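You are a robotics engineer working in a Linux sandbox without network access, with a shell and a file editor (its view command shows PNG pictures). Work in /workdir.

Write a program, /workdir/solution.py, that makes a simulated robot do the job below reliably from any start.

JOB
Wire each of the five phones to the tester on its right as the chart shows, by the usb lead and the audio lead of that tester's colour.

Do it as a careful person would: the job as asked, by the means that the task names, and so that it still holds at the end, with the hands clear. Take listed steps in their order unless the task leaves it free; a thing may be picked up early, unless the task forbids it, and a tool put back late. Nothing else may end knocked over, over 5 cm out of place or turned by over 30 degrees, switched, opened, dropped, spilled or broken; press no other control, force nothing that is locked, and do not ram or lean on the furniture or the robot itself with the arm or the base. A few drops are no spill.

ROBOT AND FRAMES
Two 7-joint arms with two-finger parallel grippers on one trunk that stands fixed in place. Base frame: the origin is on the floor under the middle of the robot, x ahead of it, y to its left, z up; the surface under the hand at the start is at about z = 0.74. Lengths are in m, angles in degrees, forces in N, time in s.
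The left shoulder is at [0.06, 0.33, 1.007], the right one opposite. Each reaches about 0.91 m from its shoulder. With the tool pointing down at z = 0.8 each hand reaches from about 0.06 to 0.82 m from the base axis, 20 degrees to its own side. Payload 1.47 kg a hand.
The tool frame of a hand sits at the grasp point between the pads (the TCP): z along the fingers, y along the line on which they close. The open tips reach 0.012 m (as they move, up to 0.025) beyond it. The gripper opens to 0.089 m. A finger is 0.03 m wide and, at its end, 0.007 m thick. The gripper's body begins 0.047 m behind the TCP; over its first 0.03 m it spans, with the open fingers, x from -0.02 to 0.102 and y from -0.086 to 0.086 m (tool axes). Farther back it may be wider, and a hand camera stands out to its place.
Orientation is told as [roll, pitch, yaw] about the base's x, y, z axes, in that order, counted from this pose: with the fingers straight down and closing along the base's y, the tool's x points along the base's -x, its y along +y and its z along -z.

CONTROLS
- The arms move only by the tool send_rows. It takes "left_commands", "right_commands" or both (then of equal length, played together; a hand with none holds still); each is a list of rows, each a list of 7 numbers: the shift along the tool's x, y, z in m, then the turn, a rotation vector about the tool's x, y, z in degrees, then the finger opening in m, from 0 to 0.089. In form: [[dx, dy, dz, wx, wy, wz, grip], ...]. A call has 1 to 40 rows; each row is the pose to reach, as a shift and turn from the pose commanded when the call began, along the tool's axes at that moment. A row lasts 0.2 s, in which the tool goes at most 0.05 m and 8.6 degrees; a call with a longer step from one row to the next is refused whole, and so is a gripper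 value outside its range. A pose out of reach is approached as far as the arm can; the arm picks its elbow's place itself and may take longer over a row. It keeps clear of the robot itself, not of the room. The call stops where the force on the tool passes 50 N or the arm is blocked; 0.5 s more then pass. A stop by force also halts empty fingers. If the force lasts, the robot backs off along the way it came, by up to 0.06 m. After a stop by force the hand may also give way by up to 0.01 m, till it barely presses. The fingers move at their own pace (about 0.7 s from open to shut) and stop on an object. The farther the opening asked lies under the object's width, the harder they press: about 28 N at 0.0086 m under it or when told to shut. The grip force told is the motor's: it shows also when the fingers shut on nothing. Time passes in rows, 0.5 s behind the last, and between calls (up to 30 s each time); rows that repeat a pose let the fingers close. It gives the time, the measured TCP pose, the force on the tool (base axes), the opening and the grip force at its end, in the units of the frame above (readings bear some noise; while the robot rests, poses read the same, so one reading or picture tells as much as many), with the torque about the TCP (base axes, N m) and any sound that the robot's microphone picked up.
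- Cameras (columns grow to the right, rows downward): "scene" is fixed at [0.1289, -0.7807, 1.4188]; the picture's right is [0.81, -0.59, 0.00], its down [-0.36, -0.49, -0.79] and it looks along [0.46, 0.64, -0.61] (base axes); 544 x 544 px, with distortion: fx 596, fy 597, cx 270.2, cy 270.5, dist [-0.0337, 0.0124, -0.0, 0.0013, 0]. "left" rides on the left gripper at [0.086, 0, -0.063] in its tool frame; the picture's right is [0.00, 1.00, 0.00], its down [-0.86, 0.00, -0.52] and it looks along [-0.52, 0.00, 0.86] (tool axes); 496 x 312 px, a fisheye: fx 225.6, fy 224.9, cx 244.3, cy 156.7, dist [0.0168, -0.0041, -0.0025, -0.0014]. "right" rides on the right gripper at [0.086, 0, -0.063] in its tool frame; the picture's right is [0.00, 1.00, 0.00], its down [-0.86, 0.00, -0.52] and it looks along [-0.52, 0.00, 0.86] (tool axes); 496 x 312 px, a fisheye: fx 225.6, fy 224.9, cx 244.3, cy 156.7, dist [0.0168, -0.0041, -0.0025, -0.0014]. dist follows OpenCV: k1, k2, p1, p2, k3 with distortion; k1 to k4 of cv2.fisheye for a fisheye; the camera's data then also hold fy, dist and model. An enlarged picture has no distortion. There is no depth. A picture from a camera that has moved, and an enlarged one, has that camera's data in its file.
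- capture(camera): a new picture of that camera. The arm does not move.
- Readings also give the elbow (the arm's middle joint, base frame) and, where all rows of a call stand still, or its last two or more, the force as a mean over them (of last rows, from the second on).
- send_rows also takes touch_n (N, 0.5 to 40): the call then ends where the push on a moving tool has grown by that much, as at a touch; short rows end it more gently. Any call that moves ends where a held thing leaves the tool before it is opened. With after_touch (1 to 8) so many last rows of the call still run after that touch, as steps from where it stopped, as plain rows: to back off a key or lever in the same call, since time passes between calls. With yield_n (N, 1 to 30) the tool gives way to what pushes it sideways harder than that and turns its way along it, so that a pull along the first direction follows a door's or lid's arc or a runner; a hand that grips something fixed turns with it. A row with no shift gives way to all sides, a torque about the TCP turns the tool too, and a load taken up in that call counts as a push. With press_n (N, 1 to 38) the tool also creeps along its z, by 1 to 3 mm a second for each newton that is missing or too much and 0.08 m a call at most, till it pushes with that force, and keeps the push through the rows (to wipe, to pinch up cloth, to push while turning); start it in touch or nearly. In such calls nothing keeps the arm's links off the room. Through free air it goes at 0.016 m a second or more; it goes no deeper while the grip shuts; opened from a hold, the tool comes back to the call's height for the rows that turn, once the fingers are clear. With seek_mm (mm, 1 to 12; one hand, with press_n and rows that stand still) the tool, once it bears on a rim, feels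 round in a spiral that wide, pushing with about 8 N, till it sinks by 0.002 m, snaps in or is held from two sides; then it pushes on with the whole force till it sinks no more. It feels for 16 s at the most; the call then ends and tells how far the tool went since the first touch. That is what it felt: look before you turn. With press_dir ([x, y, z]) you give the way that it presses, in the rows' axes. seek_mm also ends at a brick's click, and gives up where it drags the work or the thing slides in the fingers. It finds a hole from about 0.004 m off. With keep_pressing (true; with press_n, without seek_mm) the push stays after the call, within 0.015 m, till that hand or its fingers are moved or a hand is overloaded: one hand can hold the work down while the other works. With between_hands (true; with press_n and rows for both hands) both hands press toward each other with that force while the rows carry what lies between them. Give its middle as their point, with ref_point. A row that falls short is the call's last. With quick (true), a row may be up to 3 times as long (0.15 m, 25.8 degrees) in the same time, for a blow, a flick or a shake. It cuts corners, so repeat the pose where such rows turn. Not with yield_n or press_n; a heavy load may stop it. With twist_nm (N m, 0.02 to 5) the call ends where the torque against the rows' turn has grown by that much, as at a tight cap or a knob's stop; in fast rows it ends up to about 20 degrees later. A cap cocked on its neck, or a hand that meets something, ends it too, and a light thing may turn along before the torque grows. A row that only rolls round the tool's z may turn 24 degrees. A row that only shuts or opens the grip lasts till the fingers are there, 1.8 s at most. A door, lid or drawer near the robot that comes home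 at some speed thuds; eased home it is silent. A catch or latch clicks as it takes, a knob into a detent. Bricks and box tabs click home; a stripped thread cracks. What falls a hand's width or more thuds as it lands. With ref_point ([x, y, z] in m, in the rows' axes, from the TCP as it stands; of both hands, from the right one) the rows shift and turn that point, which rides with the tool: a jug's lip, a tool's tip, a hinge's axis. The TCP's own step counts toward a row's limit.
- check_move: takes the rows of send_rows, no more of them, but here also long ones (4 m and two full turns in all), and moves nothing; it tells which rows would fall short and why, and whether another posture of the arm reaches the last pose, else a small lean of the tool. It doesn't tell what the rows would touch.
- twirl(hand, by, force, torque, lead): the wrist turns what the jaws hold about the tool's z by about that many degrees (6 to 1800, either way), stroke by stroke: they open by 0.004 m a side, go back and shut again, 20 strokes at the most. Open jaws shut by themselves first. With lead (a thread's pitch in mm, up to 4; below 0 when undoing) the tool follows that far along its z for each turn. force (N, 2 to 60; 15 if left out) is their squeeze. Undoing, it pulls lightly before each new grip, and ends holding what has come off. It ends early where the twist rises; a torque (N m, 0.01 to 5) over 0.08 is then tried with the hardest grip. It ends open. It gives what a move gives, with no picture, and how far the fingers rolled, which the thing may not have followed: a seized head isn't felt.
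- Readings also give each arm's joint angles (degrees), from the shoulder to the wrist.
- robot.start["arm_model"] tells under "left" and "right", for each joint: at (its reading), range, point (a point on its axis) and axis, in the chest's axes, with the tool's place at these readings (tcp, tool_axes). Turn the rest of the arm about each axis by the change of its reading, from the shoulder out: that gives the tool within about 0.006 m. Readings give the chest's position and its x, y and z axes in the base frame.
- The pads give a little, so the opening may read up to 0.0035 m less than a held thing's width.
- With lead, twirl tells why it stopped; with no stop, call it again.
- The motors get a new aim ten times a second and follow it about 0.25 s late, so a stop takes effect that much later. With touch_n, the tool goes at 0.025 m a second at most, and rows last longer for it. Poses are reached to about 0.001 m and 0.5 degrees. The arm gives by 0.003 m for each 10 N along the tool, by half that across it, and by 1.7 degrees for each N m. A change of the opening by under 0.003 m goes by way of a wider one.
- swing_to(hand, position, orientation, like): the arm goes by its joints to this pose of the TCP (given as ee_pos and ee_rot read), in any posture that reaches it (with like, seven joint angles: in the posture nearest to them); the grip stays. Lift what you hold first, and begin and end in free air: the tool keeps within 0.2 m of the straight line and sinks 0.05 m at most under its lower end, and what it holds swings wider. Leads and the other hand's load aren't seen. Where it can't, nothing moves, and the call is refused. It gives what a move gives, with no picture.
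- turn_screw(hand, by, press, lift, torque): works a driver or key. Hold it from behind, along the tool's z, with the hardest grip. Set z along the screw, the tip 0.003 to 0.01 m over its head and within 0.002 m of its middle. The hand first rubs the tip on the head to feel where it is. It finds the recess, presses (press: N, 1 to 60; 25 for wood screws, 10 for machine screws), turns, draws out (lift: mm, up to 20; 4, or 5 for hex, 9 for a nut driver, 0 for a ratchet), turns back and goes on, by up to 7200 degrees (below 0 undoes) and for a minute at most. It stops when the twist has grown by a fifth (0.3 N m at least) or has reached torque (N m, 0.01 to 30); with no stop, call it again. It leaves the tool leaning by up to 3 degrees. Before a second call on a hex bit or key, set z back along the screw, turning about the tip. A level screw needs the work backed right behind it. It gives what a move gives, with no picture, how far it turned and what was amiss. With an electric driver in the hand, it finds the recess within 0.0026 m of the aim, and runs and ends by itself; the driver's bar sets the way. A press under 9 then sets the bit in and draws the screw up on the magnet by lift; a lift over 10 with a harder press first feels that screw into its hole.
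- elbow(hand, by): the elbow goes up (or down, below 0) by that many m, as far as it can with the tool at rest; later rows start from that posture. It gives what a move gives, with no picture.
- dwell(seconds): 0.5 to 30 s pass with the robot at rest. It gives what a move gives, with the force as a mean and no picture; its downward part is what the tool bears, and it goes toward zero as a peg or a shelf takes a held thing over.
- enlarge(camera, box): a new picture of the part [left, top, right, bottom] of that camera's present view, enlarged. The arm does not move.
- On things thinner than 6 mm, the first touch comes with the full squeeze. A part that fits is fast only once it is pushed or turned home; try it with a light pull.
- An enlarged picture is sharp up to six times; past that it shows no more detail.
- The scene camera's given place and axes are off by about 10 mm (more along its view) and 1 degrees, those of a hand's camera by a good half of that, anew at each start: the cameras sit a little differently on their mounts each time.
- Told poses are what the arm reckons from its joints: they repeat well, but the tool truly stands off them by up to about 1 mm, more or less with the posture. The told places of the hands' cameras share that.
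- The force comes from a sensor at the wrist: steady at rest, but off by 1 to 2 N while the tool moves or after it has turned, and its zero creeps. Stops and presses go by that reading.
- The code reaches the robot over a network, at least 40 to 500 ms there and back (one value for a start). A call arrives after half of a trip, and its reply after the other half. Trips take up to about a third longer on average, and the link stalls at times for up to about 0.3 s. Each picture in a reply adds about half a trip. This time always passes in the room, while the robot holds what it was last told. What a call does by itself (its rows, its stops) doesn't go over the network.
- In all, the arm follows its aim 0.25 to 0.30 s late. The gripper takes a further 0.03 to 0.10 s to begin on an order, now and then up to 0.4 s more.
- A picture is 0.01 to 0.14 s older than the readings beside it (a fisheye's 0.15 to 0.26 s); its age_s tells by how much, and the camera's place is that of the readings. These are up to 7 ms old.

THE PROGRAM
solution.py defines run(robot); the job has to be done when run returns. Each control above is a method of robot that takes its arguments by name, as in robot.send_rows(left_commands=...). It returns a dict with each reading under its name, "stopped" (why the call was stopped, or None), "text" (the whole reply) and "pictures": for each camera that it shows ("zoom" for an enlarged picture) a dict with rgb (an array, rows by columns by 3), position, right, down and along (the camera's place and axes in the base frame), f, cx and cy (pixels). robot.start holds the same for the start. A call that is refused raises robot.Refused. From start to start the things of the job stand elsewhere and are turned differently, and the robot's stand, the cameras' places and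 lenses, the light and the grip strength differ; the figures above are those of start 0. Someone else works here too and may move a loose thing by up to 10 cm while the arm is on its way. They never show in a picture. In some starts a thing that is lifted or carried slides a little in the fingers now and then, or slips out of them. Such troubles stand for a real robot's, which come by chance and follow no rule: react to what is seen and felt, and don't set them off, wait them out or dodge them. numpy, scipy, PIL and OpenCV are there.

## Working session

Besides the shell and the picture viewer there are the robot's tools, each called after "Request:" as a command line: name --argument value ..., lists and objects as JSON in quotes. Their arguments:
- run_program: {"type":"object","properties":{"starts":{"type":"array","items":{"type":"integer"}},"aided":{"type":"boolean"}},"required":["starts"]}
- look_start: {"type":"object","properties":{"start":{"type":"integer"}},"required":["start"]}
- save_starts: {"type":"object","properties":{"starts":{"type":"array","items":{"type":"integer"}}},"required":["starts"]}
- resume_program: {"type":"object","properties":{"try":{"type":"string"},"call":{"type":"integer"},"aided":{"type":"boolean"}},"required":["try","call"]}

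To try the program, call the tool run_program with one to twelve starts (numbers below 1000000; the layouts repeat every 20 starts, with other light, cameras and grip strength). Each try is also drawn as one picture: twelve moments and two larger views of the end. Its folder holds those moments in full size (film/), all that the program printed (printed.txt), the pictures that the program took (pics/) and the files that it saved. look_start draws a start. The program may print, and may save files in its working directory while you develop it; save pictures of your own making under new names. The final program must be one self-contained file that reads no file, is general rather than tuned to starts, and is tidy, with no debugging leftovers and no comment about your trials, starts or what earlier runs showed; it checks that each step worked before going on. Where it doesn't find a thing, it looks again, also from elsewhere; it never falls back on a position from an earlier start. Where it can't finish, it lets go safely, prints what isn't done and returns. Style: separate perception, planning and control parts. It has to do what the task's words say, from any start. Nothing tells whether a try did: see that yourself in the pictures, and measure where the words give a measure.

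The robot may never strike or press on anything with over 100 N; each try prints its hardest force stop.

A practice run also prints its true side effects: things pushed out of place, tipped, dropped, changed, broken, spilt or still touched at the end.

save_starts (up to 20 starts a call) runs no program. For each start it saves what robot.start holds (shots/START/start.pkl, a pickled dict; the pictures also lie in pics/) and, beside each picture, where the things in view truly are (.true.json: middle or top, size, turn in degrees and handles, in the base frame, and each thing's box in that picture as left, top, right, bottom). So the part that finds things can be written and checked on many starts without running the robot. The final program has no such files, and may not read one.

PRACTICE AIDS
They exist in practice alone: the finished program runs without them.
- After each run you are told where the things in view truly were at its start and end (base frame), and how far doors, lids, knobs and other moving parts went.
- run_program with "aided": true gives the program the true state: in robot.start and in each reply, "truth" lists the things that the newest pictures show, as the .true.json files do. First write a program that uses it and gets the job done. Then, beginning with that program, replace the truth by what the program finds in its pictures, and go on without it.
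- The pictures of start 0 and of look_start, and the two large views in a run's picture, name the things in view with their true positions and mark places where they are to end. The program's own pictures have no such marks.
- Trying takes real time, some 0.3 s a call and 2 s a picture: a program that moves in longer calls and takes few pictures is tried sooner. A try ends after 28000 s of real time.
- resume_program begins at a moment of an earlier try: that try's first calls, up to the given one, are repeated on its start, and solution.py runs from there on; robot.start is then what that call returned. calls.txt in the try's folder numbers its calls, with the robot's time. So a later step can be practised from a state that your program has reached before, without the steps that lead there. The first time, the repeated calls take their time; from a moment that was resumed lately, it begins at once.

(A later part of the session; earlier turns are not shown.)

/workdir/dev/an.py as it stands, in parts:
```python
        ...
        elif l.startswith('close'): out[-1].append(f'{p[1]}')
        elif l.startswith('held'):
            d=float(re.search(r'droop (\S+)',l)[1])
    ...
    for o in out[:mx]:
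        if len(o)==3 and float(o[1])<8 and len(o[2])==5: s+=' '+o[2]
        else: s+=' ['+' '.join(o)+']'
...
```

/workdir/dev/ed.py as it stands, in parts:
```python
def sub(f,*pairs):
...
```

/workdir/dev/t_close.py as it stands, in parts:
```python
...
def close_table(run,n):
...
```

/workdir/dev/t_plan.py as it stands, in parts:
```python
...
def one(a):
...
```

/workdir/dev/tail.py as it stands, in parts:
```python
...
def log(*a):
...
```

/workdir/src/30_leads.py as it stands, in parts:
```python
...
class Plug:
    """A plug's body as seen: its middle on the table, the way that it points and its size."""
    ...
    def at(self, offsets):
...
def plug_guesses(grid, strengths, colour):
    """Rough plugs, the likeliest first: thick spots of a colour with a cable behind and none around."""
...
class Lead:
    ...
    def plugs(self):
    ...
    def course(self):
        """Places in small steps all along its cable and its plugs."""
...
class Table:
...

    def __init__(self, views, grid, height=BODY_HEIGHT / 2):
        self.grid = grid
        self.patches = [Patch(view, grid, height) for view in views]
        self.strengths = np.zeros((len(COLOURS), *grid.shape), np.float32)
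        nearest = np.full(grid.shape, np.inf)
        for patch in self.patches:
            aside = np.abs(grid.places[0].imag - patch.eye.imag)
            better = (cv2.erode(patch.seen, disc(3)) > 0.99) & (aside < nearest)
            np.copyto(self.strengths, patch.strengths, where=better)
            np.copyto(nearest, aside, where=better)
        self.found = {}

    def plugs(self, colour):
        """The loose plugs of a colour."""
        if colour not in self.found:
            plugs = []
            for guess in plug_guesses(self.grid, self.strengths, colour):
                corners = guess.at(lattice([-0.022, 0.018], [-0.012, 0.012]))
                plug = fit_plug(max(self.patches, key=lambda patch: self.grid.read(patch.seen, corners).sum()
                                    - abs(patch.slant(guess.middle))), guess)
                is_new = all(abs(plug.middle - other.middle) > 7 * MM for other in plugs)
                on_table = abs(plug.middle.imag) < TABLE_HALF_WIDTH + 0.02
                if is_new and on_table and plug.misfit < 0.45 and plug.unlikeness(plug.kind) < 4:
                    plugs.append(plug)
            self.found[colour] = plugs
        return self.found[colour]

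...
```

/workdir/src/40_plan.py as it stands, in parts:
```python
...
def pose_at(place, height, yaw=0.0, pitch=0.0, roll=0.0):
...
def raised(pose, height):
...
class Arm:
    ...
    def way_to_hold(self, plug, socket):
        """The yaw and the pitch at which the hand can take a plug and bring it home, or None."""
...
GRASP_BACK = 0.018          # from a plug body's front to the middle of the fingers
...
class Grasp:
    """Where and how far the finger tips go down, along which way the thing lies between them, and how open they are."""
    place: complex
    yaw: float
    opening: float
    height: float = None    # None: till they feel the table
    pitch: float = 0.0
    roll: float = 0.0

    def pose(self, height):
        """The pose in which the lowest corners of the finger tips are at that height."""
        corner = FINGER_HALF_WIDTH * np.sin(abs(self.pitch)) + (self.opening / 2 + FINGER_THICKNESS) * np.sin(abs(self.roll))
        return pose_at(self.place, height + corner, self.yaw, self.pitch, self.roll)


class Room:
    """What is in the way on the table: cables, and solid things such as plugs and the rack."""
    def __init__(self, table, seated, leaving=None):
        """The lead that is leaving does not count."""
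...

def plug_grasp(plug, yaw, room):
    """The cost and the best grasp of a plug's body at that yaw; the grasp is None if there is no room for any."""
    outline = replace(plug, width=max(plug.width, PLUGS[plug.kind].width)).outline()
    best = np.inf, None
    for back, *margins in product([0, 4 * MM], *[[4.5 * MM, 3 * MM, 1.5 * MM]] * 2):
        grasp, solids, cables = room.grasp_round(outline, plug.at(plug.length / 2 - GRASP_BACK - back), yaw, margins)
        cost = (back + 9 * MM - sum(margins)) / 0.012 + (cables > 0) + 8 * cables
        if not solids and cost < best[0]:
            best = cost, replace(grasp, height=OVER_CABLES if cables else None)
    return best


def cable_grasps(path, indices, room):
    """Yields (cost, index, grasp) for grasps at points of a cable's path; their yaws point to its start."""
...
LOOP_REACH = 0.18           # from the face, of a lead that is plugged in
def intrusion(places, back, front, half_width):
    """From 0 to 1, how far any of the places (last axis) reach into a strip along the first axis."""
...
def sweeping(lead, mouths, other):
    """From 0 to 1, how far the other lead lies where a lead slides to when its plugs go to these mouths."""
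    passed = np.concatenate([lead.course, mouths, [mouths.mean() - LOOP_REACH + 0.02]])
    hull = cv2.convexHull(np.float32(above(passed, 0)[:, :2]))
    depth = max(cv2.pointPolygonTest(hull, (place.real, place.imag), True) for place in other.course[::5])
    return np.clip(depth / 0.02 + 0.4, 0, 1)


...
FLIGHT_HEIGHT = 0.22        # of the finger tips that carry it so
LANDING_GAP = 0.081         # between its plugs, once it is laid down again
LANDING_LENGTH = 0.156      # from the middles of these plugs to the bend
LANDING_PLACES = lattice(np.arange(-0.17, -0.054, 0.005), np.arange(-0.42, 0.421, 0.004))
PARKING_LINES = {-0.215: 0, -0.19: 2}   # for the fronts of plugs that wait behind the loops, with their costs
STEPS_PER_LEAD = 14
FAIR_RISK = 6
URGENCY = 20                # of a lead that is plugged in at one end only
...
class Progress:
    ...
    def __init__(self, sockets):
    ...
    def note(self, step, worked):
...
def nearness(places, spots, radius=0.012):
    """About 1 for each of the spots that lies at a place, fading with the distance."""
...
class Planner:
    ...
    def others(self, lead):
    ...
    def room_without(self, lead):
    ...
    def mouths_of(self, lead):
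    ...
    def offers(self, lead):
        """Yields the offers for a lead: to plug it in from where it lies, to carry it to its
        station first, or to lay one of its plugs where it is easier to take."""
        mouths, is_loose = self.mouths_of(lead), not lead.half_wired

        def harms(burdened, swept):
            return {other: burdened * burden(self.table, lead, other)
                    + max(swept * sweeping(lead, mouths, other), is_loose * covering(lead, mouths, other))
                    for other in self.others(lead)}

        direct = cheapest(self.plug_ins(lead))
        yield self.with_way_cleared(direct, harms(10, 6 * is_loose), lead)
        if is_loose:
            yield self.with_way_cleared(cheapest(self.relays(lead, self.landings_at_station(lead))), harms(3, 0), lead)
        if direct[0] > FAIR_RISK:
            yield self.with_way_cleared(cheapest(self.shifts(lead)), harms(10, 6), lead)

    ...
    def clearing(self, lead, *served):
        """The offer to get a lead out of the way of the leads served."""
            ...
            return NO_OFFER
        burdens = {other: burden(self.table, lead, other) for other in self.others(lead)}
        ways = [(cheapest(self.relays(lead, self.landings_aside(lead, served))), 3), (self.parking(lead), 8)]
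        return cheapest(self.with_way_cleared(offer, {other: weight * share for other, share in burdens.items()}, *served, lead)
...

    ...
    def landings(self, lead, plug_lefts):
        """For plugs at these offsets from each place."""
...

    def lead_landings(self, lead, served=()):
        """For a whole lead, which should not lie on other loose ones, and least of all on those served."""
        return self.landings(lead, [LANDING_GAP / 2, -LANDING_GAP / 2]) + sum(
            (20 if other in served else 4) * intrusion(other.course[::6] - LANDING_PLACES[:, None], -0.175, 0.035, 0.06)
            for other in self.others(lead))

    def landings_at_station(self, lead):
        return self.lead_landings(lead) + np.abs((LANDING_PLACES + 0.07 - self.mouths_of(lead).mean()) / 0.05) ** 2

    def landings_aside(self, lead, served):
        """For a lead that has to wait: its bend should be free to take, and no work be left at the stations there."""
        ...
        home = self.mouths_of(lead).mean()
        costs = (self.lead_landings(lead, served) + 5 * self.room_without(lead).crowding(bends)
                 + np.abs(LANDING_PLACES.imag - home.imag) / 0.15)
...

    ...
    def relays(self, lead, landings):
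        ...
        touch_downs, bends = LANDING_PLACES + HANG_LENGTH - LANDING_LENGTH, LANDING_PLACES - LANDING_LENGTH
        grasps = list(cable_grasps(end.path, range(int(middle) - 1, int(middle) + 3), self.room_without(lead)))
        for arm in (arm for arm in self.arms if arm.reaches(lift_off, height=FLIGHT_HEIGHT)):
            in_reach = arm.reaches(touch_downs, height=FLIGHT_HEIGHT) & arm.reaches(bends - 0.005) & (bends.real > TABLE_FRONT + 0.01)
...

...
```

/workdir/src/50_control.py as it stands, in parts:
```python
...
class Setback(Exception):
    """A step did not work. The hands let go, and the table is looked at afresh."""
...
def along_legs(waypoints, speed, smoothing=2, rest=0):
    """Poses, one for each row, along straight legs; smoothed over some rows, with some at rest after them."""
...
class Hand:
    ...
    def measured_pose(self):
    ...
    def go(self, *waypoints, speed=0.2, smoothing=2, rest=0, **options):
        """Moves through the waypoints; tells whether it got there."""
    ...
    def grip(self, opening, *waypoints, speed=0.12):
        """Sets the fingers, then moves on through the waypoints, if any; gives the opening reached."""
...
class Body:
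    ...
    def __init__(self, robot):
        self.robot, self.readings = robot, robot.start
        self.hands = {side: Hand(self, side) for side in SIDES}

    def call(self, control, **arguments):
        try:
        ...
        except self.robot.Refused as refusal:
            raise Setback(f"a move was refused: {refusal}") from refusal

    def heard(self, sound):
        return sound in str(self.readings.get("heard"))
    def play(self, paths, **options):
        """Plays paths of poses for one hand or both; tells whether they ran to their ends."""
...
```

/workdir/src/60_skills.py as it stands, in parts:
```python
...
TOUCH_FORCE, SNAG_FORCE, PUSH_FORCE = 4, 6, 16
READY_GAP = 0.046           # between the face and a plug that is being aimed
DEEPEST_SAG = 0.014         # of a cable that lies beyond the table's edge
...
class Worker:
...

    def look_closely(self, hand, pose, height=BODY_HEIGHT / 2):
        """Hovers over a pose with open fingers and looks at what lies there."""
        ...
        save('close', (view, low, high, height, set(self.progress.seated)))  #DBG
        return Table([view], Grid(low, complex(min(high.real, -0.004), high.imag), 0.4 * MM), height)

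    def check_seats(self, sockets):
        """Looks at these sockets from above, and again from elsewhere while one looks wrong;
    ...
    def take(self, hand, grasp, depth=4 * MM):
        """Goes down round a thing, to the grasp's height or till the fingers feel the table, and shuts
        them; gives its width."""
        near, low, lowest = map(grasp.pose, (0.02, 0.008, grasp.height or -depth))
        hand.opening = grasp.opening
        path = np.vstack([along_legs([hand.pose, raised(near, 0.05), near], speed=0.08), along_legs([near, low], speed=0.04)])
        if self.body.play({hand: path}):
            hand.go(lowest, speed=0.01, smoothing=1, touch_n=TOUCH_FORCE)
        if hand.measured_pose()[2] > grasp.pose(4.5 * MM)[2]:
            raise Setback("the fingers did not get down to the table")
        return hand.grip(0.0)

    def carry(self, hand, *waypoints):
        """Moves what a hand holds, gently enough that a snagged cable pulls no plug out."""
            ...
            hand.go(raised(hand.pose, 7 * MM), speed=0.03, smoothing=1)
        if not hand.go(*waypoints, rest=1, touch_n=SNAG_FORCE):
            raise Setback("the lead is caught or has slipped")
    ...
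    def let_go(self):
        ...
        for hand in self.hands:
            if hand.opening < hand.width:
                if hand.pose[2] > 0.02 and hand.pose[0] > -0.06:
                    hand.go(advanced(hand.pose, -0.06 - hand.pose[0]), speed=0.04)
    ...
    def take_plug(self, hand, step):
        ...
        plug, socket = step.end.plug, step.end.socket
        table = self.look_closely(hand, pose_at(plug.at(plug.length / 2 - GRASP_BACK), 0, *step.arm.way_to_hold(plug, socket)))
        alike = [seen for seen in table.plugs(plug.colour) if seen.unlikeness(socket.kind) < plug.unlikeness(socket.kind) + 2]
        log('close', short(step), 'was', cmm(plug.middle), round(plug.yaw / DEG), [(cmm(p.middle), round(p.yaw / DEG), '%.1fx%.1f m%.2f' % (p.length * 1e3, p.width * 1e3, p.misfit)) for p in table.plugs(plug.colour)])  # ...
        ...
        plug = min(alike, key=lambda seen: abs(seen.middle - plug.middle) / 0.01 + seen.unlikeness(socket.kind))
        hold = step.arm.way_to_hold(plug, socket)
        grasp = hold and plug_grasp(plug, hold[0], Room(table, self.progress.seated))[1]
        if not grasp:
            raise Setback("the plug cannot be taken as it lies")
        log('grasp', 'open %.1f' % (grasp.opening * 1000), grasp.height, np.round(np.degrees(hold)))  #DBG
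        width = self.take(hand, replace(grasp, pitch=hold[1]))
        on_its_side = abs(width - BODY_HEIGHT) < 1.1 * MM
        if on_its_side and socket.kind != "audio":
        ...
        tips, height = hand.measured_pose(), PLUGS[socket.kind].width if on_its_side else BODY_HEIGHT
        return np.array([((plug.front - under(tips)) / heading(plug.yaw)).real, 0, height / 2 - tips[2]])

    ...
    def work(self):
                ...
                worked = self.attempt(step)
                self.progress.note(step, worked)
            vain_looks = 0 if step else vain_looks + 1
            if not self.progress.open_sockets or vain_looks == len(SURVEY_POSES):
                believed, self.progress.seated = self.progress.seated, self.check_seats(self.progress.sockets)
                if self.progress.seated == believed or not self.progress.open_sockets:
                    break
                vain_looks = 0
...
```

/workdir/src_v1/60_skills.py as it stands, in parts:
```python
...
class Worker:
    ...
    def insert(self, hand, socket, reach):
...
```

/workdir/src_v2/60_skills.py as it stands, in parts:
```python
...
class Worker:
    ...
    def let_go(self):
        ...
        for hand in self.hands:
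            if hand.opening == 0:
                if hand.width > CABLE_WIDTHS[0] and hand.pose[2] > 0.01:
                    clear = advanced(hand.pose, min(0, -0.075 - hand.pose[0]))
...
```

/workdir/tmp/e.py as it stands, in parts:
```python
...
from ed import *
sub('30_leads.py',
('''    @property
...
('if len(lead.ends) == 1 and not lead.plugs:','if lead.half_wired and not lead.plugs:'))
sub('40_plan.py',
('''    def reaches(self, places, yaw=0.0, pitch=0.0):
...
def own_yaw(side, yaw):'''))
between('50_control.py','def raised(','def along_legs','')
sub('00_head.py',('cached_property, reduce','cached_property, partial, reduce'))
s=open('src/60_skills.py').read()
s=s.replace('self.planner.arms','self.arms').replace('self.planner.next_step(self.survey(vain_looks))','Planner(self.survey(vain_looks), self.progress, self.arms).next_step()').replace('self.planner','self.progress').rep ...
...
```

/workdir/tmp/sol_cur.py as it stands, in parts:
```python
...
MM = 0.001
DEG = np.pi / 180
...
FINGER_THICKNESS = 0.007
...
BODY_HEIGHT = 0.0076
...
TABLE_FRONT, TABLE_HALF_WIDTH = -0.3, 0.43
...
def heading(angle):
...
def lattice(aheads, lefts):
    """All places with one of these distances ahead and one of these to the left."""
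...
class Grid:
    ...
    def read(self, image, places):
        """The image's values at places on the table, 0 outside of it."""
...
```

View /workdir/tmp/a.png

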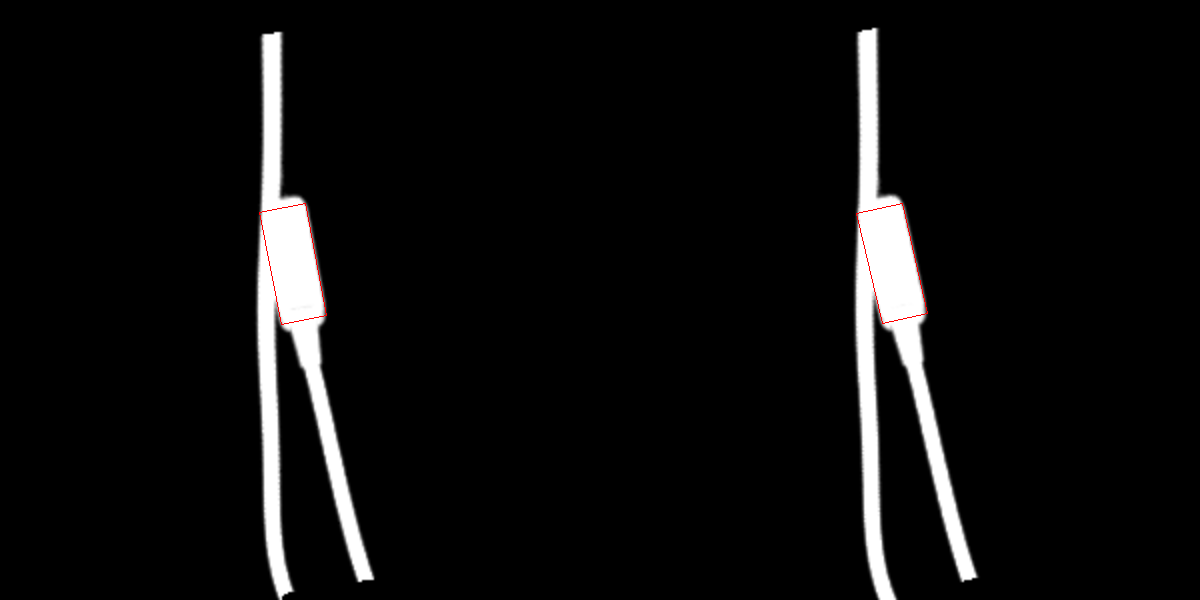

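```bash
cd /workdir && grep -h -A12 "^move .../.r grasp (-3[1-9]" runs/018*/log.txt | grep "^move\|^SETBACK" | cut -c1-110; cp -r src src_v5 && python3 - <<'E'
import sys; sys.path.insert(0,'dev')
from ed import *
sub('30_leads.py',
('''    def __init__(self, views, grid, height=BODY_HEIGHT / 2):
        self.grid = grid
''','''    def __init__(self, views, grid, height=BODY_HEIGHT / 2, expected=()):
        """The expected plugs are sought first, where they were last seen."""
        self.grid, self.expected = grid, expected
'''),
('''            plugs = []
            for guess in plug_guesses(self.grid, self.strengths, colour):
''','''            plugs, expected = [], [plug for plug in self.expected if plug.colour == colour]
            for guess in expected + plug_guesses(self.grid, self.strengths, colour):
'''))
sub('40_plan.py',
('''    roll: float = 0.0

    def pose''','''    roll: float = 0.0
    entry: complex = None   # where the fingers come down shut, if they have to push raised cables aside

    def pose'''),
('''

def plug_grasp(plug, yaw, room):''','''
    def entry_for(self, grasp):
        """The nearest place beside the cables that pass through a plug's grasp, or None if there are none."""
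        def taken(left, half_width):
            band = lattice(np.arange(-0.013, 0.035, 0.002), left + np.arange(-half_width, half_width, 0.8 * MM))
            return self.grid.read(self.cables, grasp.place + band * heading(grasp.yaw)).mean()

        if not taken(0, grasp.opening / 2 + FINGER_THICKNESS + MM):
            return None
        left = min(np.arange(-18, 19) * MM, key=lambda left: taken(left, FINGER_THICKNESS + 3 * MM) + abs(left) / 2)
        return grasp.place + 1j * left * heading(grasp.yaw)


def plug_grasp(plug, yaw, room):'''),
('''    passed = np.concatenate([lead.course, mouths, [mouths.mean() - LOOP_REACH + 0.02]])
''','''    slid = lead.course[lead.course.real > lead.course.real.min() + 0.025]
    passed = np.concatenate([slid, mouths, [mouths.mean() - LOOP_REACH + 0.02]])
'''),
('''harms(3, 0), lead)''','''harms(5, 0), lead)'''),
('''self.landings_aside(lead, served))), 3)''','''self.landings_aside(lead, served))), 5)'''),
('''    def lead_landings(self, lead, served=()):
        """For a whole lead, which should not lie on other loose ones, and least of all on those served."""
        return self.landings(lead, [LANDING_GAP / 2, -LANDING_GAP / 2]) + sum(
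            (20 if other in served else 4) * intrusion(other.course[::6] - LANDING_PLACES[:, None], -0.175, 0.035, 0.06)
            for other in self.others(lead))

    def landings_at_station(self, lead):
        return self.lead_landings(lead) + np.abs((LANDING_PLACES + 0.07 - self.mouths_of(lead).mean()) / 0.05) ** 2
''','''    def lead_landings(self, lead, cost_on):
        """For a whole lead; cost_on tells the cost of lying on another loose one."""
        return self.landings(lead, LANDING_LEFTS) + sum(
            cost_on(other) * intrusion(other.course[::6] - LANDING_PLACES[:, None], -0.175, 0.035, 0.06)
            for other in self.others(lead))

    def landings_at_station(self, lead):
        """For a lead that is to be plugged in next. Little is gained if it was laid down there before."""
        best = self.mouths_of(lead).mean() - 0.08
        return (self.lead_landings(lead, lambda other: 8) + np.abs((LANDING_PLACES - best) / 0.05) ** 2
                + 10 * nearness(best, self.records[lead.key].landings, 0.12))
'''),
('''costs = (self.lead_landings(lead, served) + 5 *''','''costs = (self.lead_landings(lead, lambda other: 20 if other in served else 4) + 5 *'''),
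('''LANDING_GAP = 0.081         # between its plugs, once it is laid down again
LANDING_LENGTH = 0.156      # from the middles of these plugs to the bend
''','''LANDING_LEFTS = (0.05, -0.032)  # of its plugs from its bend, once it is laid down again
LANDING_LENGTH = 0.153      # from the middles of these plugs to the bend
'''),
('''        grasps = list(cable_grasps(end.path, range(int(middle) - 1, int(middle) + 3), self.room_without(lead)))
''','''        indices = [index for index in range(int(middle) - 1, int(middle) + 3) if end.path[index].real > TABLE_FRONT - OVERHANG]
        grasps = list(cable_grasps(end.path, indices, self.room_without(lead)))
'''),
('''STEPS_PER_LEAD = 14
''','''OVERHANG = 0.04             # beyond the table's edge, up to which a bend sags little enough to be taken
STEPS_PER_LEAD = 14
'''))
sub('50_control.py',
('''        self.robot, self.readings = robot, robot.start
''','''        self.robot, self.readings = robot, robot.start
        self.pop_heard = False      # as when a plug is pulled out
'''),
('''            raise Setback(f"a move was refused: {refusal}") from refusal
''','''            raise Setback(f"a move was refused: {refusal}") from refusal
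        self.pop_heard |= self.heard("pop")
'''))
sub('60_skills.py',
('''    def look_closely(self, hand, pose, height=BODY_HEIGHT / 2):''','''    def look_closely(self, hand, pose, height, expected=()):'''),
('''0.4 * MM), height)''','''0.4 * MM), height, expected)'''),
('''        near, low, lowest = map(grasp.pose, (0.02, 0.008, grasp.height or -depth))
        hand.opening = grasp.opening
        path = np.vstack([along_legs([hand.pose, raised(near, 0.05), near], speed=0.08), along_legs([near, low], speed=0.04)])
        if self.body.play({hand: path}):
            hand.go(lowest, speed=0.01, smoothing=1, touch_n=TOUCH_FORCE)
        if hand.measured_pose()[2] > grasp.pose(4.5 * MM)[2]:
            raise Setback("the fingers did not get down to the table")
        return hand.grip(0.0)
''','''        if self.come_down(hand, grasp) if grasp.entry is None else self.part_cables(hand, grasp):
            hand.go(grasp.pose(grasp.height or -depth), speed=0.01, smoothing=1, touch_n=TOUCH_FORCE)
        if hand.measured_pose()[2] > grasp.pose(4.5 * MM)[2]:
            raise Setback("the fingers did not get down to the table")
        return hand.grip(0.0)

    def come_down(self, hand, grasp):
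        """Brings open fingers down round a thing, to just over the table; tells whether they got there."""
        near, low = grasp.pose(0.02), grasp.pose(0.008)
        hand.opening = grasp.opening
        return self.body.play({hand: np.vstack([along_legs([hand.pose, raised(near, 0.05), near], speed=0.08),
                                                along_legs([near, low], speed=0.04)])})

    def part_cables(self, hand, grasp):
        """Brings shut fingers down beside raised cables and over a plug, and opens them there, so that
        no cable gets between them; tells whether they got there."""
        beside = replace(grasp, place=grasp.entry).pose(PARTING_HEIGHT)
        hand.opening = 1 * MM
        if not hand.go(raised(beside, 0.05), speed=0.06, rest=1):
            return False
        if not hand.go(beside, speed=0.025, smoothing=1, touch_n=TOUCH_FORCE):
            hand.go(raised(hand.pose, hand.pose[2] + 2 * MM), smoothing=1)
        hand.go(raised(grasp.pose(0), hand.pose[2]), speed=0.025, smoothing=1, touch_n=TOUCH_FORCE)
        hand.grip(grasp.opening)
        return True
'''),
('''hand.go(*waypoints, rest=1, touch_n=SNAG_FORCE)''','''hand.go(*waypoints, speed=0.05, smoothing=1, rest=1, touch_n=SNAG_FORCE)'''),
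('''        if not hand.go(*waypoints, speed''','''        if hand.width < 0.6 * width or not hand.go(*waypoints, speed'''),
('''            if hand.opening < hand.width:
''','''            if hand.opening == 0:
'''),
('''        table = self.look_closely(hand, pose_at(plug.at(plug.length / 2 - GRASP_BACK), 0, *step.arm.way_to_hold(plug, socket)))
''','''        pose = pose_at(plug.at(plug.length / 2 - GRASP_BACK), 0, *step.arm.way_to_hold(plug, socket))
        table = self.look_closely(hand, pose, BODY_HEIGHT / 2, [plug])
'''),
('''        hold = step.arm.way_to_hold(plug, socket)
        grasp = hold and plug_grasp(plug, hold[0], Room(table, self.progress.seated))[1]
''','''        hold, room = step.arm.way_to_hold(plug, socket), Room(table, self.progress.seated)
        grasp = hold and plug_grasp(plug, hold[0], room)[1]
'''),
('''        log('grasp', 'open %.1f' % (grasp.opening * 1000), grasp.height, np.round(np.degrees(hold)))  #DBG
        width = self.take(hand, replace(grasp, pitch=hold[1]))
''','''        grasp = replace(grasp, pitch=hold[1], entry=room.entry_for(grasp))
        log('grasp', 'open %.1f' % (grasp.opening * 1000), grasp.height, np.round(np.degrees(hold)), '' if grasp.entry is None else 'PART %.0f' % (1000 * ((grasp.entry - grasp.place) / heading(grasp.yaw)).imag))  #DBG
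        width = self.take(hand, grasp)
'''),
('''        return np.array([((plug.front''','''        if grasp.entry is not None:
            self.carry(hand, replace(grasp, place=grasp.entry).pose(7 * MM))
        return np.array([((plug.front'''),
('''                self.progress.note(step, worked)
''','''                self.progress.note(step, worked)
            if self.body.pop_heard:
                self.body.pop_heard = False
                log('POP')  #DBG
                self.progress.seated = self.check_seats([socket for socket in self.progress.sockets if socket in self.progress.seated])
'''),
('''READY_GAP = 0.046 ''','''PARTING_HEIGHT = BODY_HEIGHT + 2.5 * MM
READY_GAP = 0.046 '''))
s=open('dev/an.py').read()
s=s.replace("        elif l.startswith('held'):","        elif l.startswith('grasp') and 'PART' in l: out[-1].append('p'+p[-1])\n        elif l.startswith('POP'): out[-1].append('POP')\n        elif l.startswith('held'):")
s=s.replace("        if len(o)==3 and float(o[1])<8 and len(o[2])==5: s+=' '+o[2]","        if len(o)==3 and float(o[1])<8: s+=' '+o[2]\n        elif len(o)==4 and float(o[1])<8 and o[3][0]=='p': s+=' '+o[2]+'~'+o[3][1:]")
open('dev/an.py','w').write(s)
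E
dev/mk.sh; python3 - <<'E'
import sys; sys.path.insert(0,'/workdir/dev')
from t_close import *
for run,n,col in [('77',9,'purple'),('77',12,'blue'),('77',13,'blue'),('65',7,'purple'),('67',7,'purple'),('67',17,'blue'),('67',3,'purple'),('67',4,'purple'),('65',18,'red'),('65',19,'red')]:
    t,seated=close_table('018_start'+run,n)
    if run=='67' and n==7: t.expected=[Plug('purple',-0.0829-0.284j,9*DEG,0.0225,0.0095)]
    p=min(t.plugs(col),key=lambda p:abs(p.middle-t.grid.places.mean())); r=Room(t,seated); c,g=plug_grasp(p,p.yaw,r); e=r.entry_for(g)
    print(run,n,round(c,1),g.opening,g.height,e and 1000*((e-g.place)/heading(g.yaw)).imag)
E
python3 dev/t_plan.py 018:65 9 10 11 12 21 28 018:77 1 4 14 15
```

```text
move yup/lr grasp (-373.7,344.3) 77 open 13.5 None shift (-8.0,-2.5) landing (-85.0,192.0)
SETBACK yup/lr the fingers did not get just that lead
move gap/lr grasp (-392.5,106.4) 44 open 12.1 None shift (-0.5,-8.0) landing (-85.0,4.0)
SETBACK gap/lr the fingers did not get just that lead
move bap/rr grasp (-384.8,-302.4) -67 open 10.4 None shift False landing (-95.0,-180.0)
SETBACK bap/rr the lead is no longer where it was
move bap/rr grasp (-391.3,-358.7) -124 open 12.9 None shift (-1.0,3.0) landing (-95.0,-180.0)
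SETBACK bap/rr the fingers did not get just that lead
move bap/rr grasp (-310.1,-321.0) -112 open 15.4 None shift (0.5,-1.5) landing (-100.0,-140.0)
move gup/rr grasp (-377.4,-102.0) -100 open 16.8 None shift False landing (-100.0,12.0)
SETBACK gup/rr the lead is no longer where it was
move gup/rr grasp (-376.2,-105.8) -86 open 15.2 None shift False landing (-100.0,12.0)
SETBACK gup/rr the lead is no longer where it was
77 9 1.9 0.01850000000000004 0.003 -5.000000000000014
77 12 2.0 0.015500000000000017 0.003 -2.9999999999999947
77 13 0.0 0.01850000000000001 None None
65 7 2.1 0.018500000000000027 0.003 -1.0000000000000016
67 7 1.5 0.018573950050971906 0.003 -12.999999999999977
67 17 0.0 0.021551401330266888 None 9.0
67 3 0.0 0.02136278125615617 None None
67 4 0.0 0.024849533830788494 None None
65 18 0.0 0.018500000000000048 None -0.9999999999999768
65 19 0.0 0.01850000000000001 None None
65:9 2+3s  rap/l:10.4 rap/lr:10.9 rup/lr:11.6 rut/lb:21.3 bup/rr(4)<gut/rP:22.4 rup/l:23.2 bap/r(7)<gut/rP:24.2 bat/rb(7)<gut/rP:24.3 but/r(6)<gut/rP:32.1 gap/lr(4)<bup/rr:33.5 gap/lb(7)<bup/rr:36.3 gup/rb(7)<bup/rr:36.5
65:10 2+3s  rat/l:3.0 rup/lr:6.8 rup/lb:12.7 rup/l:14.0 bup/rr(4)<gut/rP:22.4 bap/r(7)<gut/rP:24.2 bat/rb(7)<gut/rP:24.3 but/r(6)<gut/rP:32.1 gap/lr(4)<bup/rr:32.9 yat/lb(7)<rut/lP:35.1 yap/l(7)<rut/lP:35.5 gap/lb(7)<bup/rr:35.7
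65:11 2+3s (-80.0,256.0) rup/lr:10.3 rup/l:16.3 rap/lb(6)<rup/lr:19.4 rap/l(8)<rup/lr:21.1 bup/rr(4)<gut/rP:22.4 yat/lb(7)<gat/lP:23.0 yap/l(7)<gat/lP:23.3 bap/r(7)<gut/rP:24.2 bat/rb(7)<gut/rP:24.3 yap/lr(18)<gat/lP:30.7 but/r(6)<gut/rP:32.1 gap/l
65:12 1+3s (-80.0,256.0) rup/lr:10.3 rat/l(0)<rup/lr:13.4 rup/l:16.2 bup/rr(4)<gut/rP:22.3 bap/r(7)<gut/rP:24.1 bat/rb(7)<gut/rP:24.2 but/r(6)<gut/rP:32.0 gap/lr(4)<bup/rr:32.7 gap/lb(7)<bup/rr:35.6 gup/rb(7)<bup/rr:35.8 gup/l(8)<bup/rr:36.6 yup/lb
65:21 1+2s  yut/l:7.0 yup/lb:7.0 yat/lb(7)<bup/rr:15.4 yap/l(7)<bup/rr:15.8 yap/lr:17.5 bup/rr(4)<gut/rP:22.4 bap/r(7)<gut/rP:24.2 bat/rb(7)<gut/rP:24.3 but/r(6)<gut/rP:32.2 gap/lb(7)<bup/rr:33.0 gup/rb(7)<bup/rr:33.0 gat/r(7)<bup/rr:3
65:28 1+1s (-115.0,76.0) gap/lb:6.8 gap/l:7.2 gup/rr:19.3 bup/rr(4)<gup/rr:23.1 gup/rc(10)<bup/rP:26.2 but/rb(9)<gup/rr:28.0 bap/r(7)<gup/rr:32.3 bat/rb(7)<gup/rr:32.5 bup/r(13)<gup/rr:32.6
77:1 2+5s (-217.4,-113.7) but/r(0)<gup/rP:7.5 bup/rr(8)<gup/rP:15.1 gap/lr(6)<yap/lP:20.0 rup/lr(8)<yup/lr:20.0 gut/lb(7)<yap/lP:20.8 gap/lb(7)<yap/lP:20.9 pup/rr(7)<bap/rP:21.3 rap/l(4)<yup/lr:21.5 gat/r(8)<yap/lP:22.4 pat/r(1)<bap/rP:23.0 put/r(1)
77:4 1+4s (-100.0,-148.0) bap/rr:8.2 gap/lr(6)<yap/rr:13.6 gup/r(6)<yap/rP:14.1 gap/lb(7)<yap/rr:14.5 gat/r(8)<yap/rr:16.0 pat/r(1)<bap/rr:17.6 bap/r:19.0 bat/rb:19.0 pup/rr(7)<bap/rr:19.2 rup/lr(8)<yup/lr:19.7 put/r(1)<bap/rr:20.9 rap/l(4)<yup/lr:2
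77:14 1+2s (-120.0,-196.0) gap/lr(6)<yap/rr:9.4 gup/r(6)<yap/rr:9.6 gap/lb(7)<yap/rr:10.4 gat/r(8)<yap/rr:11.8 rup/lr(8)<yup/lr:19.8 rap/l(4)<yup/lr:21.1 yup/lr(9)<gap/rr:23.6 yut/l(7)<gap/rr:27.1 yut/lb(7)<gap/rr:27.3 rut/lb(7)<yup/lr:27.4 rup/l(8)<
77:15 1+2s (-80.0,24.0) gap/lr:2.8 gap/lb:6.6 gat/r:8.1 gup/lb:10.7 gup/r:11.2 yup/lr(4)<gap/lr:15.9 rap/l(4)<yup/lr:16.4 rup/lr(8)<yup/lr:16.5 rut/lb(7)<yup/lr:24.0 rap/lr(17)<yup/lr:24.2 yut/l(7)<gap/lr:24.6 rup/l(8)<yup/lr:24.6
```

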